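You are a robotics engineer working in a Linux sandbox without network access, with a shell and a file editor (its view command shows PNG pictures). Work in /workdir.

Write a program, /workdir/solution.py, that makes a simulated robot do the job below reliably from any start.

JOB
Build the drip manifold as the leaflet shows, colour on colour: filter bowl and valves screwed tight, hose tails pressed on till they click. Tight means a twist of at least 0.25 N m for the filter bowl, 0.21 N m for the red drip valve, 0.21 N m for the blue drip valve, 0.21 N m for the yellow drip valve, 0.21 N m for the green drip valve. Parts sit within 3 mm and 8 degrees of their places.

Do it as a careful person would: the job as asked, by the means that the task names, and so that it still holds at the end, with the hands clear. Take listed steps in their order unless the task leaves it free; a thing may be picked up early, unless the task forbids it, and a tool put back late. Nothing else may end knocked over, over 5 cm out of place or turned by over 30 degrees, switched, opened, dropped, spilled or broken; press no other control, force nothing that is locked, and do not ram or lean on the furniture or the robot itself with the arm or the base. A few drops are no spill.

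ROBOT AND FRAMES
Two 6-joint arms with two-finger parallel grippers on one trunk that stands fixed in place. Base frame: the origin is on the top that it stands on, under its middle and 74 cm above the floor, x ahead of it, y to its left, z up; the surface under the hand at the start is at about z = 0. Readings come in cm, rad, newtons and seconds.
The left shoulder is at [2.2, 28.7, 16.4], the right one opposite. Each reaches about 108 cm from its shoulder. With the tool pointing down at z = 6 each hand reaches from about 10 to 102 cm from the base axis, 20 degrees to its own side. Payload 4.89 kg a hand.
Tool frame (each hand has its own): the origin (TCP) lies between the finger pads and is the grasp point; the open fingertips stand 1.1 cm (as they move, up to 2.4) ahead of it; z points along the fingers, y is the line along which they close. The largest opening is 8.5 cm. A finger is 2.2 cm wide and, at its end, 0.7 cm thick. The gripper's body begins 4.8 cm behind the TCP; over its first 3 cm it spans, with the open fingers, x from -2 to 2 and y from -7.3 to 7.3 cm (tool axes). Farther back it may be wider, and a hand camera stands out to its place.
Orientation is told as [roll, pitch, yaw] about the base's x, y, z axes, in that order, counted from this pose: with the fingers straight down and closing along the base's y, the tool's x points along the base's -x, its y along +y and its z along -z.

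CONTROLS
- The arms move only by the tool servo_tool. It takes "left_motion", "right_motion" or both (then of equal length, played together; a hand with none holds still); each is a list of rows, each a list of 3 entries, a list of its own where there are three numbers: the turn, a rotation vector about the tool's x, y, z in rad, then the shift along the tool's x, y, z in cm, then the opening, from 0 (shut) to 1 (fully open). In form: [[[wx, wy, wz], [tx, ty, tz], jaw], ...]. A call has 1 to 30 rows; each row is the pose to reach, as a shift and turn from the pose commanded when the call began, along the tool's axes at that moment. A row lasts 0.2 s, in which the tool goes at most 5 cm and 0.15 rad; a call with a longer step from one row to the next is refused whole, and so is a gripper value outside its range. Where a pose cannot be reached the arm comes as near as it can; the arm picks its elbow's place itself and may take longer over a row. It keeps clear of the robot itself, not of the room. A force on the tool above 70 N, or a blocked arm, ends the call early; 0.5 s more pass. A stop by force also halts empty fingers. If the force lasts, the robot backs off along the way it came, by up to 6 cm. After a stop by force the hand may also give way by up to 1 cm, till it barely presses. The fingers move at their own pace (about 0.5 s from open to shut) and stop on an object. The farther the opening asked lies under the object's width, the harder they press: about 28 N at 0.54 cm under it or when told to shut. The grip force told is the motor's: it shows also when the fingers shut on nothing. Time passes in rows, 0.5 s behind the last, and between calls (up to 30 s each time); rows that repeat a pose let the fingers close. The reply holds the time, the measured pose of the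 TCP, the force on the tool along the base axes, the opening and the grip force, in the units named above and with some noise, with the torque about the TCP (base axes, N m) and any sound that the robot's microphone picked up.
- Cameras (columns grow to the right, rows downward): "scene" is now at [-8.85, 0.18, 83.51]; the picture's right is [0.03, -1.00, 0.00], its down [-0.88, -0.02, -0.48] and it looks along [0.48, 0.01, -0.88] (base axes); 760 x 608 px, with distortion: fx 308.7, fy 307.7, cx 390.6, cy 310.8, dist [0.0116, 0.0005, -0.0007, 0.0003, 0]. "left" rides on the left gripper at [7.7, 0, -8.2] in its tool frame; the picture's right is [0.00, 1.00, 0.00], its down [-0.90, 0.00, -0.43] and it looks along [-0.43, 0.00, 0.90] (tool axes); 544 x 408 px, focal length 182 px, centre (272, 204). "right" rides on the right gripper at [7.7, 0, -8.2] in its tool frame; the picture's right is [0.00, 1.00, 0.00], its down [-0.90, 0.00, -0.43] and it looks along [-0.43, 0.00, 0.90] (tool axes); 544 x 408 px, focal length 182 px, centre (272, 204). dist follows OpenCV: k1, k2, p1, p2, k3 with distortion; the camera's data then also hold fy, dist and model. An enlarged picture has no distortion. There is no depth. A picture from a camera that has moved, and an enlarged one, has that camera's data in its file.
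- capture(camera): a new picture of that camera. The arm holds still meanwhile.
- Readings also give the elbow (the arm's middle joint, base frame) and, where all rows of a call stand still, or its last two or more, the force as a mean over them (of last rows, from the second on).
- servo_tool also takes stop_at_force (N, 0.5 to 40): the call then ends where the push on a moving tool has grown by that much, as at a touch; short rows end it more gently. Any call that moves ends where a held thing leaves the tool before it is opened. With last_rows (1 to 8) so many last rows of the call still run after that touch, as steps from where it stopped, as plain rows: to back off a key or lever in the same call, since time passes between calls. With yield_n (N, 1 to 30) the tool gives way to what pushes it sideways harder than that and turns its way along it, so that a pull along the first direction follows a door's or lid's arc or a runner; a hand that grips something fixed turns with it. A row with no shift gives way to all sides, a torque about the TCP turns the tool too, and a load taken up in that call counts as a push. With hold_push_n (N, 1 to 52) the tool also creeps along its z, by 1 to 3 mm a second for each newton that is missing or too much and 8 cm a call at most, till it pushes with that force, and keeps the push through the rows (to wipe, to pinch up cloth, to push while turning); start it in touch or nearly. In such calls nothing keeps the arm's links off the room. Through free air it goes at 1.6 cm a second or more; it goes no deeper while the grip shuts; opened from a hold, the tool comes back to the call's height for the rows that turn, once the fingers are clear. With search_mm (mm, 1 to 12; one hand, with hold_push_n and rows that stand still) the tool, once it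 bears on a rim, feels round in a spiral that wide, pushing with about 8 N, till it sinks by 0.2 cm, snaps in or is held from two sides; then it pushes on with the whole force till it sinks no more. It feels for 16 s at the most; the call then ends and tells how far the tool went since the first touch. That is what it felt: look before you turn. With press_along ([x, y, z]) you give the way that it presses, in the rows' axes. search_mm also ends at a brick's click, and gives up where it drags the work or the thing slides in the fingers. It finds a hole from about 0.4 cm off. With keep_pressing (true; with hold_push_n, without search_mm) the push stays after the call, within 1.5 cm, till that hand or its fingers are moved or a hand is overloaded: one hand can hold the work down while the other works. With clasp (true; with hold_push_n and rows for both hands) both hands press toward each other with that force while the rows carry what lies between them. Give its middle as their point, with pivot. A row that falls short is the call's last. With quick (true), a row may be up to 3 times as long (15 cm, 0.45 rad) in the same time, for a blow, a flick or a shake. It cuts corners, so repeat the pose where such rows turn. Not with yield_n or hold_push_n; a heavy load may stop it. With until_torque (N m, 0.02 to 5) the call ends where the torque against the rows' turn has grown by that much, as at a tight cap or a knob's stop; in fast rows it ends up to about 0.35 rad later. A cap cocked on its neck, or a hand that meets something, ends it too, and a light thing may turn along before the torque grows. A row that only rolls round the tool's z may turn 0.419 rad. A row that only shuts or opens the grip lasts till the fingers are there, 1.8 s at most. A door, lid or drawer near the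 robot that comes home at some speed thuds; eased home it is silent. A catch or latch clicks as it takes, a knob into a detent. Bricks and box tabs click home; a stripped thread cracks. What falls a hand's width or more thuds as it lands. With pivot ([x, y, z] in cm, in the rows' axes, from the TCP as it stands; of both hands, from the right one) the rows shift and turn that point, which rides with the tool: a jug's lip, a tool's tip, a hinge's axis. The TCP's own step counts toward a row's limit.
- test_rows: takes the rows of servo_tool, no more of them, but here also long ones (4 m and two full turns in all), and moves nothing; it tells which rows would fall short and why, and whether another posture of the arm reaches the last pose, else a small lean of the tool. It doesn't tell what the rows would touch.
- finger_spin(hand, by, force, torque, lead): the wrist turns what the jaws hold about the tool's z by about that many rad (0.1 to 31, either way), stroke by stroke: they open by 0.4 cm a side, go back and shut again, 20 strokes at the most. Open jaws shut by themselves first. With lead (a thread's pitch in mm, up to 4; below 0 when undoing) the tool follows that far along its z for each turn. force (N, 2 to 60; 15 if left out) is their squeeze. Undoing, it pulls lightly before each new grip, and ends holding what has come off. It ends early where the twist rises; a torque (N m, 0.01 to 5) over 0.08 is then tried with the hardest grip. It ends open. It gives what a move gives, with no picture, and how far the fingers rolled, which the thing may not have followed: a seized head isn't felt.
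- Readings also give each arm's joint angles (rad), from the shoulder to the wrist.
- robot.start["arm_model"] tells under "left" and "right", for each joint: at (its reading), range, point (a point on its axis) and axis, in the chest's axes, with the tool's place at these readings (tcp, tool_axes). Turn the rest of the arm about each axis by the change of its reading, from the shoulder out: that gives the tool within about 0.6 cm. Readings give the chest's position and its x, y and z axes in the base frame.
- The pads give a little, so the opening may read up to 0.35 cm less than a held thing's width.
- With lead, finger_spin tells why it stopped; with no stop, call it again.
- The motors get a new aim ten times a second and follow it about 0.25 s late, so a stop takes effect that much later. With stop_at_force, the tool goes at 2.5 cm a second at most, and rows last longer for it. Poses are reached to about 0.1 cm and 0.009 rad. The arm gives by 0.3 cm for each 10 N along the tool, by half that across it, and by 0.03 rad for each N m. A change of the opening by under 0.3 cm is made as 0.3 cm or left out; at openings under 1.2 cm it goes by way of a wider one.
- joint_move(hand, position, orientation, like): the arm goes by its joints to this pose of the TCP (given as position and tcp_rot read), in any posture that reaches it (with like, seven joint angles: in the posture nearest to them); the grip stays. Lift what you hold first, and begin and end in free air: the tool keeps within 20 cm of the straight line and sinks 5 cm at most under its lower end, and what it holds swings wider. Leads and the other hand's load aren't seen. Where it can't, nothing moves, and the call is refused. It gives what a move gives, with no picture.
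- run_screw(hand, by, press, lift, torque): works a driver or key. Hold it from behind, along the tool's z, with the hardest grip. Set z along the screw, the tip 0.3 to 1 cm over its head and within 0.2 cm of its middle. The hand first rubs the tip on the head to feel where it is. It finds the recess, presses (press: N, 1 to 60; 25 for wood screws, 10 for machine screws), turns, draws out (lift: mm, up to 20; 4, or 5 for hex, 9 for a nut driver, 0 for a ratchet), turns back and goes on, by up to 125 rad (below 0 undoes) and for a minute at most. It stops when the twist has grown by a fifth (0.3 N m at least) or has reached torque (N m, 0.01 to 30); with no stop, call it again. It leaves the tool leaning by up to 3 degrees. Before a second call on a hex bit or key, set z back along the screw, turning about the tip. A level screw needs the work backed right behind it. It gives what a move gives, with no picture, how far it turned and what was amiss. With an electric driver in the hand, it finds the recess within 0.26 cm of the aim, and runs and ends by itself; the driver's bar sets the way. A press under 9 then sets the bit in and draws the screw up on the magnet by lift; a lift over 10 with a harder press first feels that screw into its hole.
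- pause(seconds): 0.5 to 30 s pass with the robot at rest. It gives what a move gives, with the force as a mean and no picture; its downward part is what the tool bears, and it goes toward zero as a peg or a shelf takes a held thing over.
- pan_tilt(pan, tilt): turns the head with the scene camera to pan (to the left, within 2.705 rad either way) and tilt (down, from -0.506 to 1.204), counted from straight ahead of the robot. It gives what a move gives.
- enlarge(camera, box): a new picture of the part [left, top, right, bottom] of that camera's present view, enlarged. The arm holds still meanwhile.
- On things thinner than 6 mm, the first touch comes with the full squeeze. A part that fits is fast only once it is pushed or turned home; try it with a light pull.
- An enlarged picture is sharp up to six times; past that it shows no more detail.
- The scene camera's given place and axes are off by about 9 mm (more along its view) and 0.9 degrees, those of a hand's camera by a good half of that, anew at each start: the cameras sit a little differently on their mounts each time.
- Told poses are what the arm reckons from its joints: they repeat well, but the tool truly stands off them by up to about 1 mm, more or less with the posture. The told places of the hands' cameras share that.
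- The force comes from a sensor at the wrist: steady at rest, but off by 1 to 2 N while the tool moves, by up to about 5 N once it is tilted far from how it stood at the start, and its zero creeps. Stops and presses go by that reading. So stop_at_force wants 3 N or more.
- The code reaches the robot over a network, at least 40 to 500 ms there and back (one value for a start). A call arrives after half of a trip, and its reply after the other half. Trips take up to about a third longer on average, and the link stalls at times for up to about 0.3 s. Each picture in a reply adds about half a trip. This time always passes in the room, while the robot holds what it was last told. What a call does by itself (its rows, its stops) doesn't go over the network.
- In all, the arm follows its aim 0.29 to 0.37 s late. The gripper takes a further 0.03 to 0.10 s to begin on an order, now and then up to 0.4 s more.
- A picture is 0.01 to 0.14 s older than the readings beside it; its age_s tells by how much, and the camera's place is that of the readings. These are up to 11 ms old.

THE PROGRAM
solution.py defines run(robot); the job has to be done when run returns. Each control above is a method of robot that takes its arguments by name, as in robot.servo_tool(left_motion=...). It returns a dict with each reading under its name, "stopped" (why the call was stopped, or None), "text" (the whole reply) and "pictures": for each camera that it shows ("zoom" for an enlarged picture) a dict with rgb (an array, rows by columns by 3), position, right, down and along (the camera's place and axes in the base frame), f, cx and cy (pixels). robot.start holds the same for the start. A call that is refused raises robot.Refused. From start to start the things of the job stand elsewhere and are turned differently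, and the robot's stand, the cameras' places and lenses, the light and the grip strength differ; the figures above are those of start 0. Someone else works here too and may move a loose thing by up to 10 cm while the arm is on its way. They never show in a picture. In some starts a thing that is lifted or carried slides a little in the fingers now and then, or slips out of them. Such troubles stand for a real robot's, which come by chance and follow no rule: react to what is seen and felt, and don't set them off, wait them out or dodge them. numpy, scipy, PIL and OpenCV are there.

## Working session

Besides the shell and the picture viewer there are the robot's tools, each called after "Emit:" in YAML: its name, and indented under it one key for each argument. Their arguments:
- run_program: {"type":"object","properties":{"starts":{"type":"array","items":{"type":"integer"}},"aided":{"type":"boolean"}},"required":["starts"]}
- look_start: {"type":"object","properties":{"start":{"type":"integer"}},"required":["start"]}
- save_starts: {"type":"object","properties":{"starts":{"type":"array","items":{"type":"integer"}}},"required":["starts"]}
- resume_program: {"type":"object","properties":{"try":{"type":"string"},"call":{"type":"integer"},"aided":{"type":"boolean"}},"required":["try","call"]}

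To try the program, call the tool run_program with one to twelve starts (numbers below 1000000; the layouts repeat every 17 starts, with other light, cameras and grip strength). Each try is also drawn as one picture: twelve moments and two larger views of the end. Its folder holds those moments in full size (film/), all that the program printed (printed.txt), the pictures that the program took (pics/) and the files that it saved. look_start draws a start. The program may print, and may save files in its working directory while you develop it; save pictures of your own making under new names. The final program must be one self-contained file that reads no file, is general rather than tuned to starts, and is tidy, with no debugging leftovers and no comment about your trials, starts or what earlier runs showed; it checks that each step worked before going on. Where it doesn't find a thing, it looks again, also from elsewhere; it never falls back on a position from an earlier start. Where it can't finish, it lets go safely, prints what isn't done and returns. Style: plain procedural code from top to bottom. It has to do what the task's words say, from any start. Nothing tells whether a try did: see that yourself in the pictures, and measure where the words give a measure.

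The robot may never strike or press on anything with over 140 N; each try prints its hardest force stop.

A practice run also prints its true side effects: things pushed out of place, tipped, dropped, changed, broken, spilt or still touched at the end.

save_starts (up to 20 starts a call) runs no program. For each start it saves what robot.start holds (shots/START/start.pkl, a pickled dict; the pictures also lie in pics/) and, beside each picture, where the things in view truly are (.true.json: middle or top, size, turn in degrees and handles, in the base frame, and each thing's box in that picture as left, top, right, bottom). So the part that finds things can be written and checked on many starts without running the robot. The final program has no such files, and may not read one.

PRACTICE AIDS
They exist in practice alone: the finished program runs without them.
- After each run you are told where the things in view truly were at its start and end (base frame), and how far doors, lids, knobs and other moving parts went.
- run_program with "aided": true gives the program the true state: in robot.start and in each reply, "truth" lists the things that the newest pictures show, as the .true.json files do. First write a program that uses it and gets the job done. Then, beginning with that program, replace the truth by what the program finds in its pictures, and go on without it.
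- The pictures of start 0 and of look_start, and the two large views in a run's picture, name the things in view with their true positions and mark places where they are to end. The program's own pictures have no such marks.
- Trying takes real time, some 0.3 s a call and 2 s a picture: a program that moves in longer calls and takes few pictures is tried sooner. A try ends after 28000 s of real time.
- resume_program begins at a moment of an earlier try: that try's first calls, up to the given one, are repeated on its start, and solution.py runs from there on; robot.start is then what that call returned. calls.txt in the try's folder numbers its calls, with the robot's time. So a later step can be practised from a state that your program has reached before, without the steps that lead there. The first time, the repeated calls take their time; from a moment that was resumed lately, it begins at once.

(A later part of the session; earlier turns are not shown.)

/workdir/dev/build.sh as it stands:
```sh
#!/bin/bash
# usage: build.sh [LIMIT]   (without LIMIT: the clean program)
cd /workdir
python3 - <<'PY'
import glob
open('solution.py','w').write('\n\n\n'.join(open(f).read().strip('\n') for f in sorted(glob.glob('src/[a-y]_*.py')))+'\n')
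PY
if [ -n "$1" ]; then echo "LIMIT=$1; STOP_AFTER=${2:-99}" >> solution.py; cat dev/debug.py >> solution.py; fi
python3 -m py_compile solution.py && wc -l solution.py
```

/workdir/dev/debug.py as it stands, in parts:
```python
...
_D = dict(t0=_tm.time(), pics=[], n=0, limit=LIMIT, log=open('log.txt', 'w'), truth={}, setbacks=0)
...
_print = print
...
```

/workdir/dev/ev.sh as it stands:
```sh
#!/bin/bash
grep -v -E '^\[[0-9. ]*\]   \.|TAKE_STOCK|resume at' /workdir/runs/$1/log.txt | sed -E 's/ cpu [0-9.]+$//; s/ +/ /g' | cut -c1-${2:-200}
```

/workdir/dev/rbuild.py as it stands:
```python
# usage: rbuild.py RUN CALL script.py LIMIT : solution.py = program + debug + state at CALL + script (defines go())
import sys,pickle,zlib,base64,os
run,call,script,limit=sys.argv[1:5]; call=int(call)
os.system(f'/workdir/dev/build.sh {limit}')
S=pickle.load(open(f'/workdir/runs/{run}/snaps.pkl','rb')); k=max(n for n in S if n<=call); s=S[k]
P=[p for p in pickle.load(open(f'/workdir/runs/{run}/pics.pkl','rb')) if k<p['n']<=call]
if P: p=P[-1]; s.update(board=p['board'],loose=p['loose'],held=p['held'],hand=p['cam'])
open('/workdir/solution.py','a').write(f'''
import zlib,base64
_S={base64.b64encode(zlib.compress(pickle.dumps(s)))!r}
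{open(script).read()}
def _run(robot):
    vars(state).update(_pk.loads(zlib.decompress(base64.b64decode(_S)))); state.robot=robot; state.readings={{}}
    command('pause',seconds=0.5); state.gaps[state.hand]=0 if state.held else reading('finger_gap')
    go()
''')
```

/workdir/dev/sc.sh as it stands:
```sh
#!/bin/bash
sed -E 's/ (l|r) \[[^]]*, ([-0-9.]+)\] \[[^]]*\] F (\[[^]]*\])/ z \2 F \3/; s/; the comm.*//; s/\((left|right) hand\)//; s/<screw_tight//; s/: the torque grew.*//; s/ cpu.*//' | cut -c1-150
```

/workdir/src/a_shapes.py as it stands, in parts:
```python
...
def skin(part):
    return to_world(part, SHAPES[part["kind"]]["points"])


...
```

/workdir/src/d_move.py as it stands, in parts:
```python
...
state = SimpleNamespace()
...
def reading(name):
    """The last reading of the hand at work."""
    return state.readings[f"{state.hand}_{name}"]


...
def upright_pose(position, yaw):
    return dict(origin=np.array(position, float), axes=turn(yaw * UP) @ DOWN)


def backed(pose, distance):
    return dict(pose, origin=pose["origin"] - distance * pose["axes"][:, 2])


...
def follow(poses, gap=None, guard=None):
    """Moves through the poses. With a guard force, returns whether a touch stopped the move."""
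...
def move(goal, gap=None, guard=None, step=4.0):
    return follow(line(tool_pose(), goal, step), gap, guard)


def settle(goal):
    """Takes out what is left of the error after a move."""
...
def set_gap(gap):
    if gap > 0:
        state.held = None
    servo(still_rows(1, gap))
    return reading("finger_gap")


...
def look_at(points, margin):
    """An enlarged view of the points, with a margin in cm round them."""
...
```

```bash
cd /workdir && dev/ev.sh 023_start81 160 | sed -n 14,40p; grep -n "ease_off" runs/023_start81/log.txt | head -32 | dev/sc.sh | cut -c1-200
```

```text
[125 209.1] LOCATE orange seal mid [43.86 23.49 1.79] tilt 0.0 like 0.88 ERR [-0.04 -0.01 -0.11] ttilt 0
[126 209.1] PLAN_GRASP slant 0 w 5.6 cost 0.6 at [43.86 23.49 2.97] lean [0. 0. 0.] twist -0.11
[147 239.2] LOCATE orange seal mid [43.78 23.45 1.85] tilt 0.0 like 0.88 ERR [-0.02 -0.05 -0.05] ttilt 0
[148 239.2] PLAN_GRASP slant 0 w 5.6 cost 0.6 at [43.78 23.45 3.03] lean [0. 0. 0.] twist -0.11
[169 268.6] LOCATE orange seal mid [43.78 23.43 1.8 ] tilt 0.0 like 0.91 ERR [ 0.08 -0.07 -0.1 ] ttilt 0
[170 268.6] PLAN_GRASP slant 0 w 5.6 cost 0.6 at [43.78 23.43 2.98] lean [0. 0. 0.] twist -0.11
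[188 294.7] LOCATE orange seal mid [43.73 23.4 1.85] tilt 0.0 like 0.90 ERR [ 0.03 -0.1 -0.05] ttilt 0
[189 294.7] PLAN_GRASP slant 0 w 5.6 cost 0.6 at [43.73 23.4 3.03] lean [0. 0. 0.] twist -0.11
[209 322.9] LOCATE orange seal mid [43.71 23.41 1.87] tilt 0.0 like 0.90 ERR [ 0.01 -0.09 -0.03] ttilt 0
[210 322.9] PLAN_GRASP slant 0 w 5.6 cost 0.6 at [43.71 23.41 3.05] lean [0. 0. 0.] twist -0.11
[225 345.1] PRINT Setback: it cannot be taken the right way up
[234 356.1] LOCATE orange seal mid [43.7 23.32 1.87] tilt 0.0 like 0.90 ERR [-0. -0.08 -0.03] ttilt 0
[235 356.1] PLAN_GRASP slant 0 w 5.6 cost 0.6 at [43.7 23.32 3.05] lean [0. 0. 0.] twist -0.11
[253 382.5] LOCATE orange seal mid [43.69 23.27 1.84] tilt 0.0 like 0.89 ERR [-0.01 -0.03 -0.06] ttilt 0
[254 382.5] PLAN_GRASP slant 0 w 5.6 cost 0.6 at [43.69 23.27 3.02] lean [0. 0. 0.] twist -0.11
[274 411.4] LOCATE orange seal mid [43.68 23.24 1.84] tilt 0.0 like 0.90 ERR [-0.02 -0.06 -0.06] ttilt 0
[275 411.4] PLAN_GRASP slant 0 w 5.6 cost 0.6 at [43.68 23.24 3.02] lean [0. 0. 0.] twist -0.11
[296 440.5] LOCATE orange seal mid [43.63 23.18 1.84] tilt 0.0 like 0.89 ERR [ 0.03 -0.02 -0.06] ttilt 0
[297 440.5] PLAN_GRASP slant 0 w 5.6 cost 0.6 at [43.63 23.18 3.02] lean [0. 0. 0.] twist -0.10
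[317 468.6] LOCATE orange seal mid [43.58 23.1 1.83] tilt 0.0 like 0.90 ERR [-0.02 -0.1 -0.07] ttilt 0
[318 468.6] PLAN_GRASP slant 0 w 5.6 cost 0.6 at [43.58 23.1 3.01] lean [0. 0. 0.] twist -0.10
[336 494.9] LOCATE orange seal mid [43.57 23.1 1.85] tilt 0.0 like 0.89 ERR [-0.03 -0.1 -0.05] ttilt 0
[337 494.9] PLAN_GRASP slant 0 w 5.6 cost 0.6 at [43.57 23.1 3.03] lean [0. 0. 0.] twist -0.10
[351 516.0] PRINT Setback: it cannot be taken the right way up
[360 526.9] LOCATE orange seal mid [43.55 23.06 1.84] tilt 0.0 like 0.90 ERR [ 0.05 -0.04 -0.06] ttilt 0
[361 526.9] PLAN_GRASP slant 0 w 5.6 cost 0.6 at [43.55 23.06 3.02] lean [0. 0. 0.] twist -0.10
[379 552.8] LOCATE orange seal mid [43.47 23. 1.86] tilt 0.0 like 0.88 ERR [-0.03 -0.1 -0.04] ttilt 0
126:[108 186.3]   . travel<reach_round<ease_off z 12.05 F [0.3, 0.4, 0.1] Tz 0.01 g 6.83 0.0 j6 -0.131
127:[109 187.5]   . reach_round<ease_off<fetch z 12.05 F [0.1, 0.3, -0.1] Tz 0.01 g 6.83 0.0 j6 -0.131
128:[110 187.5]   .pic 27 look_at<reach_round<ease_off
129:[111 188.8]   . move<reach_round<ease_off z 10.05 F [-0.2, 0.0, 0.3] Tz 0.01 g 6.83 0.0 j6 -0.136
130:[112 192.1]   . move<reach_round<ease_off z 4.06 F [0.2, -0.3, 0.4] Tz 0.02 g 6.83 0.1 j6 -0.136
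131:[113 193.2]   . settle<reach_round<ease_off z 4.07 F [0.0, -0.2, 0.5] Tz 0.02 g 6.83 0.2 j6 -0.136
132:[114 195.3]   . move<reach_round<ease_off z 3.06 F [-0.2, 0.2, 0.5] Tz 0.02 g 6.83 0.1 j6 -0.129
133:[115 196.5]   . set_gap<ease_off<fetch z 3.06 F [-0.3, 0.2, 0.4] Tz 0.02 g 5.91 0.1 j6 -0.129
134:[116 197.5]   . set_gap<ease_off<fetch z 3.05 F [-0.2, 0.0, 0.6] Tz 0.02 g 5.52 0.0 j6 -0.129
135:[117 199.2]   . ease_off<fetch z 3.98 F [0.0, -0.1, 0.1] Tz 0.01 g 5.52 0.1 j6 -0.138
136:[118 200.4]   . set_gap<let_go<ease_off z 3.97 F [0.2, -0.1, 0.2] Tz 0.01 g 6.44 0.1 j6 -0.136
137:[119 202.1]   . move<let_go<ease_off z 11.0 F [-0.3, -0.2, 0.1] Tz -0.01 g 6.44 0.0 j6 -0.136
148:[127 212.3]   . travel<reach_round<ease_off z 12.06 F [-0.1, 0.1, 0.1] Tz 0.01 g 6.83 0.0 j6 -0.133
149:[128 213.5]   . reach_round<ease_off<fetch z 12.06 F [0.0, 0.2, 0.2] Tz 0.01 g 6.83 0.2 j6 -0.133
150:[129 213.5]   .pic 30 look_at<reach_round<ease_off
151:[130 214.9]   . move<reach_round<ease_off z 9.98 F [0.0, 0.0, 0.2] Tz 0.01 g 6.83 0.1 j6 -0.133
152:[131 218.2]   . move<reach_round<ease_off z 4.0 F [-0.5, -0.1, 0.1] Tz 0.02 g 6.83 0.0 j6 -0.129
153:[132 219.4]   . settle<reach_round<ease_off z 4.01 F [-0.4, -0.4, 0.2] Tz 0.02 g 6.83 0.1 j6 -0.129
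155:[134 221.6]   . settle<reach_round<ease_off z 3.91 F [-0.2, -0.2, 0.1] Tz 0.02 g 6.83 0.1 j6 -0.134
157:[136 224.7]   . move<reach_round<ease_off z 3.0 F [-0.1, -0.2, 0.6] Tz 0.02 g 6.83 0.0 j6 -0.134
158:[137 225.9]   . set_gap<ease_off<fetch z 2.99 F [-0.3, -0.2, 0.5] Tz 0.02 g 5.91 0.1 j6 -0.134
159:[138 227.6]   . set_gap<ease_off<fetch z 3.0 F [0.0, -0.2, 0.6] Tz 0.02 g 5.52 0.1 j6 -0.134
160:[139 229.2]   . ease_off<fetch z 4.0 F [0.0, -0.5, -0.1] Tz 0.0 g 5.52 0.1 j6 -0.141
161:[140 230.5]   . set_gap<let_go<ease_off z 3.98 F [-0.1, -0.3, 0.0] Tz 0.0 g 6.44 0.0 j6 -0.141
162:[141 232.1]   . move<let_go<ease_off z 10.99 F [-0.3, 0.1, 0.0] Tz -0.01 g 6.44 0.1 j6 -0.141
173:[149 242.4]   . travel<reach_round<ease_off z 12.08 F [-0.3, -0.2, 0.1] Tz 0.0 g 6.83 0.0 j6 -0.133
174:[150 243.7]   . reach_round<ease_off<fetch z 12.08 F [0.0, -0.1, 0.2] Tz 0.01 g 6.83 0.1 j6 -0.133
175:[151 243.7]   .pic 33 look_at<reach_round<ease_off
176:[152 245.1]   . move<reach_round<ease_off z 9.98 F [-0.2, -0.4, 0.0] Tz 0.01 g 6.83 0.0 j6 -0.124
177:[153 248.3]   . move<reach_round<ease_off z 4.0 F [-0.2, -0.2, 0.6] Tz 0.01 g 6.83 0.1 j6 -0.131
178:[154 249.5]   . settle<reach_round<ease_off z 4.01 F [-0.3, -0.4, 0.5] Tz 0.01 g 6.83 0.0 j6 -0.131
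180:[156 251.8]   . settle<reach_round<ease_off z 4.01 F [-0.5, -0.3, 0.3] Tz 0.01 g 6.83 0.1 j6 -0.131
```

```bash
cd /workdir && cat src/b_edges.py src/c_find.py; dev/ev.sh 023_start77 160 | grep -B3 -A3 Setback; for s in 68 69 70 72 74 76 77 80 83 84; do echo $s $(grep -c "  . ease_off<fetch" runs/023_start$s/log.txt) wipes $(grep -c "  . wipe_level<" runs/023_start$s/log.txt) push $(grep -c "set_gap<let_go<push_down" runs/023_start$s/log.txt); dev/ev.sh 023_start$s | grep "SEEN_ON_PLACE orange seal" | cut -d' ' -f10-; done
```

```text
# ---------------------------------------------------------------- pictures

def ramp(values, zero, one):
    return np.clip((values - zero) / (one - zero), 0, 1)


def paint_maps(rgb):
    """For each paint, how well each pixel suits it (0 to 1)."""
    hue, saturation, value = cv2.split(cv2.cvtColor(rgb, cv2.COLOR_RGB2HSV))
    hue = (hue + 60) % 360 - 60
    maps = {}
    for paint, hues, least in (("red", (-25, -15, 14, 20), 0.38 + 0.2 * ramp(hue, 6, 15)),
                               ("orange", (7, 12, 24, 29), 0.6),
                               ("yellow", (27, 33, 52, 60), 0.62 - 0.14 * ramp(hue, 36, 44)),
                               ("green", (52, 68, 155, 175), 0.39),
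                               ("blue", (185, 205, 270, 300), 0.22 - 0.08 * ramp(hue, 222, 235))):
        maps[paint] = (ramp(hue, *hues[:2]) * ramp(hue, hues[3], hues[2])
                       * ramp(saturation - least, -0.06, 0.06) * ramp(saturation * value, 10, 20))
    maps["table"] = ramp(hue, 45, 60) * ramp(hue, 190, 170) * ramp(saturation, 0.1, 0.18)
    not_table = 1 - maps["table"]
    pale = ramp(saturation, 0.3, 0.18) * not_table
    maps["black"] = ramp(value, 115, 65) * ramp(saturation * value, 40, 20) * not_table
    maps["grey"] = pale * ramp(value, 55, 85)
    maps["white"] = pale * ramp(value, 120, 180)
    maps["paper"] = ramp(saturation, 0.38, 0.29) * ramp(value, 85, 115) * not_table
    return maps


def direction_map(rgb):
    """The doubled direction across the edges, as a vector that is short where there are none."""
    dx, dy = cv2.Sobel(rgb, -1, 1, 0) / 8, cv2.Sobel(rgb, -1, 0, 1) / 8
    xx, xy, yy = (cv2.GaussianBlur(product.sum(2), (0, 0), 1.5) for product in (dx * dx, dx * dy, dy * dy))
    return np.dstack([xx - yy, 2 * xy]) / (xx + yy + 12)[..., None]


def make_view(picture, fix):
    """A picture with its camera; fix is the camera's shift and turn on its mount."""
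    view = dict(told_axes=np.array([picture["right"], picture["down"], picture["along"]]).T,
                told_eye=np.array(picture["position"], float), f=picture["f"],
                centre=np.array([picture["cx"], picture["cy"]]) - 0.5,
                rgb=cv2.GaussianBlur(np.asarray(picture["rgb"], np.float32), (0, 0), 0.8))
    view.update(paint=paint_maps(view["rgb"]), direction=direction_map(view["rgb"]),
                free=np.pad(np.ones(np.subtract(view["rgb"].shape[:2], 6), np.uint8), 3))
    return corrected(view, fix)


def corrected(view, fix):
    return dict(view, eye=view["told_eye"] + view["told_axes"] @ fix[:3], axes=view["told_axes"] @ turn(fix[3:]))


def project(view, points):
    local = (points - view["eye"]) @ view["axes"]
    return view["f"] * local[..., :2] / np.maximum(local[..., 2:], 0.1) + view["centre"]


def in_picture(view, points):
    """Which points the view shows; the gripper covers some of it."""
    return sample(view["free"], np.atleast_2d(project(view, points))).reshape(np.shape(points)[:-1]) > 0


def blanked(view, image, point_sets):
    """The image without the parts of the view that the point sets take up."""
    image = image.copy()
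    for points in point_sets:
        points = points[(points - view["eye"]) @ view["axes"][:, 2] > 1]
        if len(points):
            cv2.fillConvexPoly(image, cv2.convexHull(np.int32(project(view, points))), 0)
    return image


def sample(image, pixels, border=cv2.BORDER_CONSTANT):
    """The image's values at a list or a table of pixels."""
    table = np.clip(pixels, -9999, 9999).astype(np.float32).reshape(len(pixels), -1, 2)
    values = cv2.remap(image, table, None, cv2.INTER_LINEAR, borderMode=border)
    return values.reshape(pixels.shape[:-1] + image.shape[2:])


def match_edges(view, points, tangents, reach):
    """Looks across an outline for the picture's edges, up to reach cm away.

    Returns the points in view, the directions in which they are measured, how far each
    lies off its edge and whether an edge was found at all.
    """
    shown = in_picture(view, points)
    points, tangents = points[shown], tangents[shown]
    if not len(points):
        return points, points, np.zeros(0), np.zeros(0, bool)
    normals = unit(np.cross(tangents, points - view["eye"]))
    pixels = project(view, points)
    along = unit(project(view, points + 0.01 * tangents) - pixels)
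    across = np.c_[-along[:, 1], along[:, 0]]
    scale = ((project(view, points + 0.01 * normals) - pixels) * across).sum(1) / 0.01
    width = max(2.0, np.round(reach * np.median(np.abs(scale))))
    steps = np.arange(-width - 1, width + 1.1, 0.5)
    lines = pixels[:, None] + across[:, None] * steps[:, None]
    strips = sum(sample(view["rgb"], lines + k * along[:, None], cv2.BORDER_REPLICATE) for k in (-1.5, 0, 1.5)) / 3
    slopes = np.linalg.norm(strips[:, 2:] - strips[:, :-2], axis=2)
    before, here, after = slopes[:, :-2], slopes[:, 1:-1], slopes[:, 2:]
    peaks = (here >= before) & (here >= after) & (here > 4)
    best = (peaks * np.sqrt(here) * np.exp(-(steps[2:-2] / width) ** 2)).argmax(1)
    before, here, after = (values[np.arange(len(best)), best] for values in (before, here, after))
    offsets = steps[best + 2] + np.clip(0.25 * (before - after) / np.minimum(before - 2 * here + after, -1e-6), -1, 1)
    return points, normals, -offsets / scale, peaks.any(1)


def robust_step(jacobian, errors, tolerance, gone, freedom):
    """The step that lessens the errors, outliers aside, while gone + step keeps near freedom."""
    step, stiffness = np.zeros(len(freedom)), np.asarray(freedom, float) ** -2
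    for _ in range(8):
        weights = 0.1 / (tolerance ** 2 + (errors + jacobian @ step) ** 2)
        step = -np.linalg.solve(jacobian.T @ (jacobian * weights[:, None]) + np.diag(stiffness),
                                jacobian.T @ (weights * errors) + gone * stiffness)
    return step


def edge_equations(view, thing, edges_of, reach, pivot):
    """Errors of a thing's outline in a view, and how they change with its shift and turn."""
    points, normals, errors, found = match_edges(view, *edges_of(thing, view["eye"]), reach)
    return np.c_[normals, np.cross(points - pivot, normals)][found], errors[found]


def fit(thing, edges_of, views, freedom, reaches, pivot, frame=np.eye(3)):
    """Moves a thing till its outline lies on the edges in the views.

    freedom tells how far it may shift along and turn about the axes of the frame.
    """
    gone, basis = np.zeros(6), np.kron(np.eye(2), frame)
    for reach in reaches:
        jacobians, errors = zip(*(edge_equations(view, thing, edges_of, reach, pivot) for view in views))
        step = robust_step(np.vstack(jacobians) @ basis, np.concatenate(errors), reach / 4, gone, freedom)
        thing = moved(thing, frame @ step[:3], frame @ step[3:], pivot)
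        gone, pivot = gone + step, pivot + frame @ step[:3]
    return thing


def alignments(view, points, tangents, shifts):
    """For each shift and each point of an outline, how well it runs along an edge of the picture."""
    u, v = unit(project(view, points + 0.01 * tangents) - project(view, points)).T
    directions = sample(view["direction"], project(view, points + shifts[:, None]))
    return (directions * np.c_[v * v - u * u, -2 * u * v]).sum(2)


def edge_support(view, points, tangents):
    """The share of an outline, as far as it is in view, that lies on edges of the picture."""
    if not len(points) or in_picture(view, points).sum() < 10:
        return 0.0
    aligned = alignments(view, points, tangents, np.zeros((1, 3)))[0, in_picture(view, points)]
    points, _, errors, found = match_edges(view, points, tangents, 0.2)
    tolerances = np.hypot(0.06, 1.5 * np.linalg.norm(points - view["eye"], axis=1) / view["f"])
    return float(np.mean(found * np.exp(-0.5 * (errors / tolerances) ** 2) * ramp(aligned, -0.2, 0.4)))


def calibrate(board, views):
    """Fits the board and the camera's place on its mount to views from several sides."""
    shifts = grid(span(-3, 3, 0.25), span(-3, 3, 0.25), span(-2.4, 2.4, 0.4))
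    wanted = [shifts[alignments(view, *board_outline(board, view["eye"]), shifts).sum(1).argmax()] for view in views]
    causes = np.vstack([np.c_[np.diag([1, 1, 0]), -view["axes"], np.zeros((3, 3))] for view in views])
    step = np.linalg.lstsq(causes, np.concatenate(wanted), rcond=None)[0]
    gone, freedom = np.zeros(9), [3, 3, 0.1, 0.6, 0.6, 0.9, 0.012, 0.012, 0.012]
    for reach in (0.8, 0.6, 0.6, 0.4, 0.4, 0.3, 0.3, 0.2, 0.2, 0.15, 0.15, 0.15):
        gone += step
        board = moved(board, np.r_[step[:2], 0], step[2] * UP, board["origin"])
        views = [corrected(view, gone[3:]) for view in views]
        jacobians, errors = [], []
        for view in views:
            jacobian, error = edge_equations(view, board, board_outline, reach, view["eye"])
            normals, moments = jacobian[:, :3], jacobian[:, 3:]
            about_board = moments + np.cross(view["eye"] - board["origin"], normals)
            jacobians.append(np.c_[normals[:, :2], about_board[:, 2], -normals @ view["axes"], -moments @ view["axes"]])
            errors.append(error)
        step = robust_step(np.vstack(jacobians), np.concatenate(errors), reach / 4, gone, freedom)
    return board, gone[3:], min(edge_support(view, *board_outline(board, view["eye"])) for view in views)


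# ---------------------------------------------------------------- finding things

FLAT = [2, 2, 1e-4, 1e-6, 1e-6, 0.1]
TABLE_X, TABLE_Y, CELL = (4, 76), (-72, 72), 0.4
RING_TILTS, TALL_TILTS = (0, 0.4, 0.8, 1.2), (0, 1.69, 0.3, 1.15, 2.2, np.pi)
# The shares of a face that must show its paint for no likeness and for full likeness.
PAINT_SHARES = {"grey": (0.2, 0.75), "orange": (0.05, 0.6), "white": (0.05, 0.5)}
# What some paints look like in deep shade; such pixels count for a third.
IN_SHADE = {"blue": "black", "grey": "black", "white": "grey"}
SURE, LIKELY = 0.7, 0.5


def from_above(view, image, z):
    """The image laid onto the level plane at height z, and the places of its cells."""
    xs, ys = np.arange(*TABLE_X, CELL), np.arange(*TABLE_Y, CELL)
    places = grid(xs, ys, [z]).reshape(len(xs), len(ys), 3)
    return sample(image, project(view, places)), places


def best_flat_pose(views, marks, yaws):
    """The pose on the table at which the marks (paints, weight, points at one height) add up most."""
    layers = []
    for paints, weight, points in marks:
        layer = sum(from_above(view, 2 * sum(view["paint"][paint] for paint in paints) - 1, points[0][2])[0]
                    for view in views)
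        layers.append((cv2.GaussianBlur(np.clip(layer, -1, 1), (0, 0), 1) * weight / len(points), points))
    best = (-np.inf, None, None)
    for yaw in yaws:
        axes, total = turn(yaw * UP), 0
        for layer, points in layers:
            for cells in np.round(points @ axes.T / CELL).astype(int):
                total = total + np.roll(layer, -cells[:2], (0, 1))
        if total.max() > best[0]:
            cell = np.array(np.unravel_index(total.argmax(), total.shape))
            best = (total.max(), np.r_[cell * CELL + (TABLE_X[0], TABLE_Y[0]), 0], axes)
    return best[0] / len(marks), dict(origin=best[1], axes=best[2])


def patch_points(port):
    return grid([np.mean(PATCH_X)], port[1] + np.array([-1.6, 0, 1.6]), [BOARD_TOP])


def detect_board(views, mounted):
    """The board's pose and the colours of its ports, or None."""
    marks = [(COLOURS, 1, np.vstack([patch_points(port) for port in PORTS])),
             (COLOURS, 1, np.vstack([port + circle(1.35, 6.24, 4) for port in PORTS])),
             (["white"], 0.25, np.array([GAUGE + 7.23 * UP]))]
    guesses = [(*best_flat_pose([view], marks, np.arange(-np.pi, np.pi, np.pi / 45)), view) for view in views]
    _, board, view = max(guesses, key=lambda guess: guess[0])
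    colours = [max(COLOURS, key=lambda colour: sample(view["paint"][colour], pixels).sum())
               for pixels in (project(view, to_world(board, patch_points(port))) for port in PORTS)]
    board = dict(board, colours=colours, mounted=mounted)
    board = fit(board, board_outline, [view], FLAT, (0.6, 0.5, 0.4, 0.3), board["origin"])
    return board if len(set(colours)) == 4 and edge_support(view, *board_outline(board, view["eye"])) > 0.3 else None


def detect_leaflet(views):
    """The leaflet's pose, from the pale margin along its edges, or None."""
    guesses, ys = [(1.2, None)], np.linspace(-20, 20, 11)
    for paints in (["paper"], ["grey"], ["white"]):
        marks = [(paints, 1, grid([0.3], ys, [1])), (paints, -1, grid([-0.8], ys, [0]))]
        for rise in (0.07 * LEAFLET_RISE, 0.2 * LEAFLET_RISE):
            marks += [(paints, sign, rise + grid([0], [-y, y], [0])) for sign, y in ((1, 20.4), (-1, 21.8))]
        leaflet = moved(best_flat_pose(views, marks, np.arange(-0.8, 0.8, 0.025))[1], LEAFLET_FOOT * UP)
        leaflet = fit(leaflet, leaflet_outline, views, FLAT, (0.8, 0.6, 0.4, 0.3), leaflet["origin"])
        sides = [polyline(leaflet, [(0, y, 0), (0, y, 0) + 0.3 * LEAFLET_RISE], 0.5) for y in (-LEAFLET_HALF, LEAFLET_HALF)]
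        guesses.append((sum(max(edge_support(view, *side) * in_picture(view, side[0]).mean() for view in views)
                            for side in sides), leaflet))
    return max(guesses, key=lambda guess: guess[0])[1]


def shift_scores(view, part, shifts):
    """For each shift of the part, how well its paints and its outline suit the view."""
    points, paints, areas = surface(part, view["eye"])
    scores = 0.2 * alignments(view, *outline(part, view["eye"]), shifts).sum(1)
    for paint in set(paints) & set(view["paint"]):
        chosen = paints == paint
        values = sample(view["paint"][paint], project(view, points[chosen] + shifts[:, None]))
        scores += (2 * values - 1) @ areas[chosen] * (1 if paint in ("black", "grey") else 2)
    return scores


def likeness(view, part):
    """How much the view looks like the part at its pose (0 to 1)."""
    points, paints, areas = surface(part, view["eye"])
    result = edge_support(view, *outline(part, view["eye"]))
    for paint in set(paints) & set(view["paint"]):
        chosen = paints == paint
        pixels, shown = project(view, points[chosen]), areas[chosen] * in_picture(view, points[chosen])
        suits = np.maximum(sample(view["paint"][paint], pixels), sample(view["paint"][IN_SHADE.get(paint, paint)], pixels) / 3)
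        result *= float(ramp((suits @ shown + 0.15) / (shown.sum() + 0.2), *PAINT_SHARES.get(paint, (0.05, 0.4))))
    return result


def rated(part, views):
    """The part with its likeness in the two views that show it best."""
    values = sorted(likeness(view, part) if in_picture(view, middle(part)) else 0 for view in views)
    return dict(part, likeness=float(np.mean(values[-2:])))


def seeds(view, kind, colour, scenery):
    """Places at which the view shows a spot of the colour, with their strengths."""
    layer, places = from_above(view, blanked(view, view["paint"][colour] * view["free"], scenery), 2)
    blur = 0.8 * SHAPES[kind]["radius"] / CELL
    spots = cv2.GaussianBlur(layer, (0, 0), blur) - cv2.GaussianBlur(layer, (0, 0), 2.5 * blur)
    peaks = (spots == cv2.dilate(spots, np.ones((7, 7), np.uint8))) & (spots > 0.02)
    return [(strength, place, view) for strength, place in zip(spots[peaks], places[peaks])]


def explain(place, view, views, kind, colour, tilt):
    """The best pose, at about that tilt, of a part that shows its colour at a place in the view."""
    shape, sight = SHAPES[kind], (view["eye"] - place) / (view["eye"] - place)[2]
    steps = np.linspace(-1, 1, 13) * max(1.3, 0.8 * shape["radius"])
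    shifts, guesses = grid(steps, steps, [0]), []
    for hinge in circle(tilt, 0, max(1, round(24 * np.sin(tilt)))):
        part = solid(kind, colour, place, turn(hinge))
        part["origin"][2] += 0.6 - skin(part)[:, 2].min()
        points, paints, areas = surface(part, view["eye"])
        if colour in paints and not (kind == "screen" and part["axes"][:, 2] @ (UP + unit(place)) < 0):
            spot = np.average(points[paints == colour], 0, areas[paints == colour])
            part = moved(part, place + sight * (spot[2] - place[2]) - spot)
            scores = shift_scores(view, part, shifts)
            guesses.append((scores.max(), moved(part, shifts[scores.argmax()])))
    best = dict(likeness=0)
    for score, part in sorted(guesses, key=lambda guess: -guess[0])[:2]:
        showing = [other for other in views if in_picture(other, middle(part))]
        if score < 0 or len(showing) < 2:
            continue
        sight = view["eye"] - middle(part)
        shifts = np.outer(np.arange(-0.8, 7.5, 0.2), sight / sight[2])
        part = moved(part, shifts[sum(np.maximum(shift_scores(other, part, shifts), 0) for other in showing).argmax()])
        part = fit(part, outline, showing, [1, 1, 1, 0.2, 0.2, 0.2], (0.5, 0.4, 0.3, 0.25, 0.2, 0.2), middle(part))
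        best = max(best, rated(part, views), key=lambda one: one["likeness"])
    return best


def refined(part, views, thorough=False):
    """A loose part fitted anew; if thorough, other tilts and places close by are tried too."""
    guesses, centre = [part], middle(part)
    if thorough:
        shifts = grid(*[span(-1.2, 1.2, 0.3)] * 3)
        for tilt in [np.zeros(3), *circle(0.25, 0, 5) @ part["axes"].T]:
            guess = moved(part, 0, tilt, centre)
            guesses.append(moved(guess, shifts[sum(shift_scores(view, guess, shifts) for view in views).argmax()]))
    reaches = (0.5, 0.4, 0.3, 0.2, 0.15, 0.15)
    part = max((rated(fit(guess, outline, views, [1, 1, 1, 0.2, 0.2, 0.2], reaches, centre), views)
                for guess in guesses), key=lambda one: one["likeness"])
    if part["kind"] in REVERSIBLE and part["axes"][2, 2] < -0.2:
        part = moved(part, 0, np.pi * part["axes"][:, 0], middle(part))
    if angle_between(part["axes"][:, 2], UP) > 0.3:
        return part
    upright = moved(part, 0, swing(part["axes"][:, 2], UP), middle(part))
    upright = rated(fit(upright, outline, views, [1, 1, 1, 1e-6, 1e-6, 1e-6], reaches[2:], middle(part)), views)
    return upright if upright["likeness"] > part["likeness"] - 0.08 else part


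def lever_direction(valve, views):
    """The way that the valve's lever points, from where its colour shows beside the black body."""
    def evidence(direction):
        knob = to_world(valve, np.vstack([direction * radius + np.cross(UP, direction) * aside + LEVER_Z * UP
                                          for radius in (1.45, 1.7) for aside in (-0.35, 0, 0.35)]))
        total = 0
        for view in views:
            onward = to_local(valve, knob[:, None] + unit(knob - view["eye"])[:, None] * span(0, 5, 0.1)[:, None])
            before_nut = ((np.hypot(onward[..., 0], onward[..., 1]) < 1.7) & (np.abs(onward[..., 2] - 0.9) < 1)).any(1)
            shown = in_picture(view, knob) & ~hidden(knob, view["eye"], [valve])
            total += (sample(view["paint"][valve["colour"]], project(view, knob)) - np.where(before_nut, 1, 0.4)) @ shown
        return total
    return valve["axes"] @ max(circle(1, 0, 36), key=evidence)


def overlap(a, b):
    return np.linalg.norm(skin(a).mean(0) - skin(b).mean(0)) < 0.6 + max(SHAPES[one["kind"]]["radius"] for one in (a, b))


def detect_parts(views, wanted, scenery, known):
    """The poses of the wanted (kind, colour) parts that two of the views show, known solids aside."""
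    found = []
    spots = {name: sorted((seed for view in views for seed in seeds(view, *name, scenery)),
                          key=lambda seed: -seed[0])[:(2 + wanted.count(name)) * len(views)] for name in wanted}
    for stage in range(len(TALL_TILTS)):
        for (kind, colour), candidates in spots.items():
            tilts = RING_TILTS if colour == "orange" else TALL_TILTS
            for _, place, view in candidates if stage < len(tilts) else ():
                sure = [part for part in found if part["likeness"] > SURE and part["colour"] == colour]
                if sum(part["kind"] == kind for part in sure) >= wanted.count((kind, colour)):
                    break
                sight = unit(view["eye"] - place)
                if any(np.linalg.norm(np.cross(middle(part) - place, sight)) < 2.6 for part in sure):
                    continue
                part = explain(place, view, views, kind, colour, tilts[stage])
                rivals = known + [other for other in found if other["likeness"] > part["likeness"]]
                if part["likeness"] > LIKELY and can_rest(part) and not any(overlap(part, other) for other in rivals):
                    found = [other for other in found if not overlap(part, other)] + [part]
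    found.sort(key=lambda part: -part["likeness"])
    return [part for name in spots
            for part in [one for one in found if (one["kind"], one["colour"]) == name][:wanted.count(name)]]


def scenery_of(board, leaflet):
    """Point sets whose colours are no loose parts."""
    sets = [to_world(board, grid(PATCH_X, port[1] + np.array([-2.6, 2.6]), [BOARD_TOP - 0.3, BOARD_TOP + 0.3]))
            for port in PORTS]
    sets += [to_world(one, SHAPES[one["kind"]]["points"] * (1.1, 1.1, 1)) for one in fittings(board)]
    if leaflet:
        ys = span(-LEAFLET_HALF, LEAFLET_HALF, 4)
        sets.append(to_world(leaflet, np.vstack([grid([0], ys, [0]) + share * LEAFLET_RISE for share in span(0, 1, 0.1)])))
    return sets


[565 894.8] PRINT Mounting the red valve.
[571 903.8] LOCATE red valve mid [ 42.55 -29.86 3.74] tilt 0.0 like 0.89 ERR [-0.05 -0.06 -0.06] ttilt 0
[572 903.8] PLAN_GRASP slant 0 w 3.2 cost 0.1 at [ 42.55 -29.86 4.11] lean [ 0. -0. 0.] twist -0.77
[581 918.4] PRINT Setback: the fingers missed it
[602 944.4] LOCATE red valve mid [ 39.56 -21.71 3.74] tilt 0.0 like 0.90 ERR [-0.04 -0.01 -0.06] ttilt 0
[603 944.4] PLAN_GRASP slant 0.17 w 3.2 cost 3.2 at [ 39.64 -21.99 4.09] lean [0.16 0.04 0. ] twist -1.40
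[615 963.8] PICK inhand [-0.21 0.01 3.24] [ 0.16 -0. -0.99]
68 1 wipes 1 push 0
tilt 25.1 like 0.87 ERR [-0.02 0.11 -0.14] ttilt 25
tilt 0.3 like 0.71 ERR [-0.15 -0.01 -0.25] ttilt 0
69 1 wipes 1 push 0
tilt 24.8 like 0.87 ERR [-0.07 -0.03 -0.14] ttilt 26
tilt 0.3 like 0.74 ERR [-0.01 0.01 0.32] ttilt 0
70 3 wipes 1 push 0
tilt 24.4 like 0.90 ERR [ 0.07 0.04 -0.14] ttilt 26
tilt 0.1 like 0.78 ERR [ 0.14 0.07 -0.09] ttilt 0
72 1 wipes 1 push 0
tilt 24.6 like 0.87 ERR [-0.01 -0.06 -0.04] ttilt 26
tilt 0.4 like 0.91 ERR [ 0.05 -0.09 -0.02] ttilt 0
74 1 wipes 2 push 0
tilt 24.1 like 0.88 ERR [-0.04 0.01 -0.03] ttilt 26
tilt 20.3 like 0.75 ERR [-0.11 0.05 0.27] ttilt 14
tilt 0.4 like 0.81 ERR [-0.04 0.06 0.18] ttilt 0
76 1 wipes 1 push 0
tilt 22.7 like 0.89 ERR [-0.03 0.01 -0.03] ttilt 24
tilt 0.3 like 0.73 ERR [ 0.13 -0.02 0.05] ttilt 0
77 1 wipes 1 push 0
tilt 25.1 like 0.89 ERR [ 0.02 0.07 -0.14] ttilt 26
tilt 0.3 like 0.66 ERR [0.13 0.08 0.28] ttilt 0
80 2 wipes 4 push 0
tilt 24.8 like 0.87 ERR [-0.01 -0.05 -0.04] ttilt 26
tilt 24.2 like 0.76 ERR [0.11 0.17 0.96] ttilt 0
tilt 20.2 like 0.72 ERR [-0.19 0.02 0.37] ttilt 13
tilt 20.3 like 0.90 ERR [-0.03 0.04 0.17] ttilt 16
tilt 21.3 like 0.87 ERR [-0. -0.08 0.17] ttilt 16
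83 1 wipes 1 push 0
tilt 24.7 like 0.87 ERR [ 0.05 -0.02 -0.14] ttilt 26
tilt 0.2 like 0.79 ERR [0.14 0.02 0.13] ttilt 0
84 1 wipes 1 push 0
tilt 23.7 like 0.87 ERR [-0.12 -0.04 -0.13] ttilt 26
tilt 0.2 like 0.77 ERR [0.04 0.03 0.25] ttilt 0
```

```bash
cd /workdir && sed -n 118,126p runs/023_start81/log.txt | cut -c1-160; cat > dev/r3.py <<'EOF'
def peek():
    look_at(skin(SEAL),2); t=[t for t in _D['last'] if 'seal' in t['name']][0]
    return t
def go():
    global SEAL
    SEAL=seal=[p for p in state.loose if p['kind']=='seal'][0]
    t=peek(); c=np.array(t['centre'])
    for yaw in (0,0.13,0.26):
      for gap in (5.53,5.45,5.35,5.2):
        t=peek(); c=np.array(t['centre'])
        if t['tilt']>3: _print('tilted',t['centre'],t['tilt']); return
        pose=upright_pose((c[0],c[1],3.03),yaw)
        move(backed(pose,3),6.8); move(pose,guard=4,step=0.3); settle(pose)
        set_gap(gap+0.37); g=set_gap(gap); f=reading('finger_force')
        up=backed(pose,0.4); follow([up,up]); t=peek()
        _print(yaw,gap,g,f,reading('finger_gap'),reading('finger_force'),reading('force'),t['centre'],t['tilt'],t['size'])
        follow([pose,pose]); set_gap(6.8); move(backed(pose,3))
EOF
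python3 dev/rbuild.py 023_start81 107 dev/r3.py 600
```

```text
[103 179.6]   .pic 25 view_from<locate<fetch
[104 182.0]   . travel<view_from<locate l [45.87, 31.6, 13.08] [-0.005, 0.002, 0.0] F [0.1, -0.2, -0.2] Tz 0.01 g 8.51 0.2 j6 -0.079
[105 183.2]   . view_from<locate<fetch l [45.88, 31.59, 13.07] [-0.003, 0.002, 0.0] F [-0.1, -0.4, -0.3] Tz 0.0 g 8.51 0.1 j6 -0.077
[106 183.2]   .pic 26 view_from<locate<fetch
[106 183.2] TAKE_STOCK ose0.86 bbo0.98 owa0.92 owa0.94 owa0.96 owa0.89 gva0.82 yva0.85 bva0.86 rva0.90 gta0.94 yta0.87 bta0.91 rta0.91 cpu 0.1
[106 183.2] LOCATE orange seal mid [43.88 23.55  1.87] tilt 0.0 like 0.86 ERR [-0.02 -0.05 -0.03] ttilt 0 cpu 0.6
[107 183.2]   .test reachable<cheapest_reachable<plan_grasp every row is in reach
[107 183.2] PLAN_GRASP slant 0 w 5.6 cost 0.6 at [43.88 23.55  3.05] lean [0. 0. 0.] twist -0.12 cpu 0.0
[108 186.3]   . travel<reach_round<ease_off l [43.83, 23.54, 12.05] [0.004, -0.003, -0.263] F [0.3, 0.4, 0.1] Tz 0.01 g 6.83 0.0 j6 -0.131
1699 solution.py
```

Emit:
resume_program:
  try: "023_start81"
  call: 107
  aided: true

```text
start 81: the program ran to its end; ended at 225 s after 34 calls; force stops 0; side effects: drip seal is still touched; picture: runs/024_start81/film.png
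truly, at the start (base frame, cm): manifold board middle [32.3, 2.0, 4.0], turned -90.0 degrees; filter seal middle [43.9, 23.6, 1.9], turned -91.0 degrees; filter screen middle [32.3, 39.0, 3.7], turned 175.0 degrees; valve washer middle [36.1, 31.3, 1.9], turned -91.0 degrees; valve washer middle [35.9, 23.8, 1.9], turned -91.0 degrees; valve washer middle [29.1, 31.5, 1.9], turned -91.0 degrees; valve washer middle [28.9, 24.0, 1.9], turned -91.0 degrees; filter bowl middle [50.9, 38.6, 4.0], turned 68.0 degrees; red drip valve middle [38.8, -31.5, 3.8], turned 84.0 degrees; red hose tail middle [40.5, -16.8, 3.4], turned 100.0 degrees; blue drip valve middle [46.5, -9.3, 1.4], turned -130.0 degrees; blue hose tail middle [37.9, -46.5, 1.4], turned 4.0 degrees; yellow drip valve middle [55.9, -41.2, 1.4], turned 114.0 degrees; yellow hose tail middle [29.9, -15.2, 3.4], turned -4.0 degrees; green drip valve middle [55.3, -30.9, 1.5], turned -123.0 degrees; green hose tail middle [32.1, -31.2, 3.4], turned -169.0 degrees
truly, at the end (base frame, cm): manifold board middle [32.3, 2.0, 4.0], turned -90.0 degrees; filter seal middle [43.9, 23.7, 2.0], turned -91.0 degrees; filter screen middle [36.9, 8.6, 9.0], turned -109.0 degrees; valve washer middle [36.1, 31.3, 1.9], turned -91.0 degrees; valve washer middle [35.9, 23.8, 1.9], turned -91.0 degrees; valve washer middle [29.1, 31.5, 1.9], turned -91.0 degrees; valve washer middle [28.9, 24.0, 1.9], turned -91.0 degrees; filter bowl middle [50.9, 38.6, 4.0], turned 68.0 degrees; red drip valve middle [38.8, -31.5, 3.8], turned 84.0 degrees; red hose tail middle [40.5, -16.8, 3.4], turned 100.0 degrees; blue drip valve middle [46.5, -9.3, 1.4], turned -130.0 degrees; blue hose tail middle [37.9, -46.5, 1.4], turned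 4.0 degrees; yellow drip valve middle [55.9, -41.2, 1.4], turned 114.0 degrees; yellow hose tail middle [29.9, -15.2, 3.4], turned -4.0 degrees; green drip valve middle [55.3, -30.9, 1.5], turned -123.0 degrees; green hose tail middle [32.1, -31.2, 3.4], turned -169.0 degrees
0 5.53 5.59 1.1 5.57 0.8 [0.1, 0.0, -0.1] [43.9, 23.6, 2.2] 1 [5.6, 5.6, 0.4]
0 5.45 5.59 3.4 5.57 2.0 [-0.1, 0.0, -0.5] [43.8, 23.7, 2.1] 1 [5.6, 5.6, 0.4]
Traceback (most recent call last):
  File "solution.py", line 1694, in run
    try: _run(robot)
         ~~~~^^^^^^^
  File "solution.py", line 1724, in _run
    go()
    ~~^^
  File "solution.py", line 1717, in go
    up=backed(pose,0.4); follow([up,up]); t=peek()
                         ~~~~~~^^^^^^^^^
  File "solution.py", line 779, in follow
    raise Setback(reply["stopped"] or "a pose was out of reach")
<run_path>.Setback: stopped in row 2 (left hand): the held thing left the tool; the commanded pose is now the measured one

real 159 cpu 1 pics 6 setbacks 0 mounted 1
```

```bash
cd /workdir && for s in 68 69 70 72 74 76 77 83 84; do echo $s $(grep "CHECK_GRIP orange washer" runs/023_start$s/log.txt | sed -E 's/.* like ([0-9.]+) .*ttilt ([0-9]+) inhand \[([^]]*)\] \[([^]]*)\].*/\1 t\2 (\3)(\4) |/; s/ +/ /g'); done; grep -h "CHECK_GRIP" runs/023_start*/log.txt | sed -E 's/.*CHECK_GRIP [a-z]+ ([a-z]+) .* like ([0-9.]+) .*/\1 \2/' | sort | awk '{a[$1]=a[$1]" "$2} END{for(k in a) print k, substr(a[k],1,100)}'; grep -n "^\[98[0-9]\|^\[102[0-3]\|^\[100[0-5]" runs/023_start74/log.txt | dev/sc.sh | cut -c1-200
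```

```text
68 0.97 t4 ( 0.1 -0.02 1.38)( 0.02 0.07 -1. ) | 0.86 t2 (0.03 0. 1.45)( 0.02 0.04 -1. ) | 0.96 t4 (0.02 0.03 1.63)( 0.02 0.08 -1. ) | 0.92 t4 (-0.07 -0.02 1.67)( 0.02 0.08 -1. ) |
69 0.89 t0 ( 0. -0.07 1.87)( 0.01 -0. -1. ) | 0.87 t0 (-0.01 -0.08 1.92)( 0.01 -0. -1. ) | 0.89 t2 (-0.2 0. 1.71)( 0.19 0.04 -0.98) | 0.94 t8 (-0.03 0.04 1.75)( 0.19 -0.12 -0.97) |
70 0.89 t0 (0.09 0.04 1.96)( 0.02 0. -1. ) | 0.91 t3 (0.09 0.04 1.63)( 0.01 0.06 -1. ) | 0.91 t0 ( 0.14 -0.03 1.94)( 0.02 0. -1. ) | 0.96 t3 ( 0.13 -0.04 1.77)( 0.02 0.05 -1. ) |
72 0.96 t3 (0.01 0.03 1.63)( 0.02 -0.06 -1. ) | 0.88 t6 (-0.02 -0.01 1.66)( 0.02 0.11 -0.99) | 0.90 t6 ( 0.1 -0.07 1.85)( 0.02 0.09 -1. ) | 0.05 t90 (0.02 0.01 1.72)( 0. -0.01 -1. ) | 0.06 t90 (0.05 0.02 1.67)( 0. -0.02 -1. ) | 0.06 t90 (0.07 0.03 1.59)(-0.02 0.02 -1. ) | 0.06 t90 (0.08 0.04 1.64)(-0.05 0.04 -1. ) | 0.05 t90 (0.11 0.04 1.6 )(-0.06 0.04 -1. ) | 0.06 t90 (0.12 0.04 1.57)(-0.06 0.04 -1. ) | 0.05 t90 (0.13 0.04 1.56)(-0.06 0.03 -1. ) | 0.05 t90 (0.14 0.05 1.58)(-0.07 0.06 -1. ) | 0.05 t90 (0.14 0.03 1.56)(-0.07 0.04 -1. ) | 0.05 t90 (0.14 0.04 1.57)(-0.07 0.05 -1. ) |
74 0.91 t3 (0.03 0.02 1.93)( 0.02 -0.04 -1. ) | 0.94 t4 (0.08 0.01 1.69)( 0.01 0.07 -1. ) | 0.92 t3 (-0.07 -0.02 1.74)( 0.19 0.04 -0.98) | 0.92 t10 (0. 0.04 1.71)( 0.18 -0.17 -0.97) |
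76 0.92 t0 (0.15 0.03 1.91)( 0.03 -0. -1. ) | 0.89 t7 ( 0.11 -0.01 1.73)( 0.03 0.11 -0.99) | 0.95 t4 ( 0.02 -0. 1.59)( 0.2 -0.05 -0.98) | 0.89 t4 ( 0.08 -0.06 1.79)( 0.19 0.06 -0.98) |
77 0.95 t2 (0.13 0.02 1.66)( 0.02 0.04 -1. ) | 0.86 t12 (0.11 0.04 1.49)( 0.01 -0.16 -0.99) | 0.90 t11 (0.01 0.04 1.6 )( 0.01 -0.17 -0.99) | 0.92 t4 (0.03 0.01 1.61)( 0.01 0.07 -1. ) |
83 0.90 t4 (0.12 0.08 1.72)( 0.03 -0.06 -1. ) | 0.90 t12 ( 0.09 -0. 1.69)( 0.03 0.2 -0.98) | 0.96 t3 ( 0.2 -0.01 1.71)( 0.21 -0.05 -0.98) | 0.87 t5 ( 0.11 -0.03 1.69)( 0.19 -0.06 -0.98) |
84 0.94 t0 (-0.01 -0.05 1.95)( 0.01 0. -1. ) | 0.90 t4 ( 0.08 -0.02 1.76)( 0.02 -0.05 -1. ) | 0.95 t3 (-0. 0.03 1.71)( 0.19 0.07 -0.98) | 0.92 t7 (-0.04 0.05 1.72)( 0.18 0.11 -0.98) |
tail  0.36 0.40 0.46 0.48 0.62 0.68 0.68 0.68 0.69 0.70 0.70 0.70 0.70 0.72 0.73 0.73 0.75 0.75 0.76 0.77
screen  0.45 0.51 0.62 0.76 0.78 0.79 0.80 0.81 0.82 0.82 0.83 0.83 0.85
washer  0.05 0.05 0.05 0.05 0.05 0.05 0.06 0.06 0.06 0.06 0.86 0.86 0.87 0.87 0.88 0.89 0.89 0.89 0.89 0.89
seal  0.71 0.71 0.71 0.73 0.77 0.77 0.77 0.78 0.79 0.80
bowl  0.87 0.89 0.89 0.89 0.90 0.91 0.92 0.92 0.95
valve  0.29 0.47 0.59 0.60 0.61 0.62 0.63 0.63 0.66 0.68 0.69 0.69 0.71 0.75 0.75 0.77 0.79 0.80 0.80 0.81
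1192:[980 1521.6]   . travel<reach_round<pick z 11.51 F [-0.8, 0.6, -0.3] Tz -0.01 g 4.03 0.0 j6 -2.183
1193:[981 1522.7]   . reach_round<pick<fetch z 11.52 F [-0.8, 0.8, -0.4] Tz 0.0 g 4.03 0.2 j6 -2.182
1194:[982 1522.7]   .pic 171 look_at<reach_round<pick
1195:[983 1523.9]   . move<reach_round<pick z 9.75 F [-1.1, -0.5, -0.2] Tz -0.05 g 4.03 0.1 j6 -2.161
1196:[984 1527.1]   . move<reach_round<pick z 4.34 F [-1.3, -0.1, 0.0] Tz -0.03 g 4.03 0.1 j6 -2.112
1197:[985 1528.2]   . settle<reach_round<pick z 4.35 F [-1.3, -0.1, 0.2] Tz -0.03 g 4.03 0.0 j6 -2.112
1198:[986 1529.2]   . move<settle<reach_round z 4.35 F [-1.4, 0.1, 0.2] Tz -0.01 g 4.03 0.2 j6 -2.105
1199:[987 1530.3]   . settle<reach_round<pick z 4.36 F [-1.5, -0.1, 0.1] Tz -0.04 g 4.03 0.1 j6 -2.105
1200:[988 1531.5]   . move<reach_round<pick z 4.28 F [-1.3, -0.3, 0.4] Tz -0.02 g 4.03 0.2 j6 -2.105 stopped in row 3 : the force on the tool changed 
1201:[989 1532.5]   . move<reach_round<pick z 4.48 F [-1.3, 0.4, -0.5] Tz -0.03 g 4.03 0.1 j6 -2.107
1202:[989 1532.5] PRINT Setback: something is in the way of the fingers
1216:[1000 1551.7]   . travel<reach_round<pick z 8.38 F [-3.2, -0.2, -0.4] Tz -0.3 g 4.03 0.1 j6 0.51
1217:[1001 1552.8]   . reach_round<pick<fetch z 8.4 F [-3.0, -0.2, -0.6] Tz -0.27 g 4.03 0.1 j6 0.511
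1218:[1002 1552.8]   .pic 174 look_at<reach_round<pick
1219:[1003 1554.0]   . move<reach_round<pick z 7.1 F [-2.9, -0.2, -0.7] Tz -0.28 g 4.03 0.0 j6 0.527
1220:[1004 1557.4]   . move<reach_round<pick z 3.96 F [-3.3, -0.2, 0.4] Tz -0.32 g 4.03 0.0 j6 0.6 stopped in row 2 : the force on the tool changed by
1221:[1005 1558.4]   . move<reach_round<pick z 4.04 F [-3.0, 0.5, -0.1] Tz -0.25 g 4.03 0.1 j6 0.59
1222:[1005 1558.4] PRINT Setback: something is in the way of the fingers
1240:[1020 1582.2]   . move<reach_round<pick z 4.65 F [0.4, 0.1, 0.1] Tz 0.04 g 4.09 0.0 j6 1.353
1241:[1021 1583.4]   . settle<reach_round<pick z 4.64 F [0.5, 0.0, 0.2] Tz 0.05 g 4.09 0.0 j6 1.353
1242:[1022 1585.1]   . move<reach_round<pick z 4.02 F [0.7, -0.2, 0.7] Tz 0.02 g 4.09 0.1 j6 1.354 stopped in row 5 : the force on the tool changed by
1243:[1023 1586.1]   . move<reach_round<pick z 4.25 F [0.6, -0.2, 0.1] Tz 0.01 g 4.09 0.1 j6 1.354
1244:[1023 1586.1] PRINT Setback: something is in the way of the fingers
```

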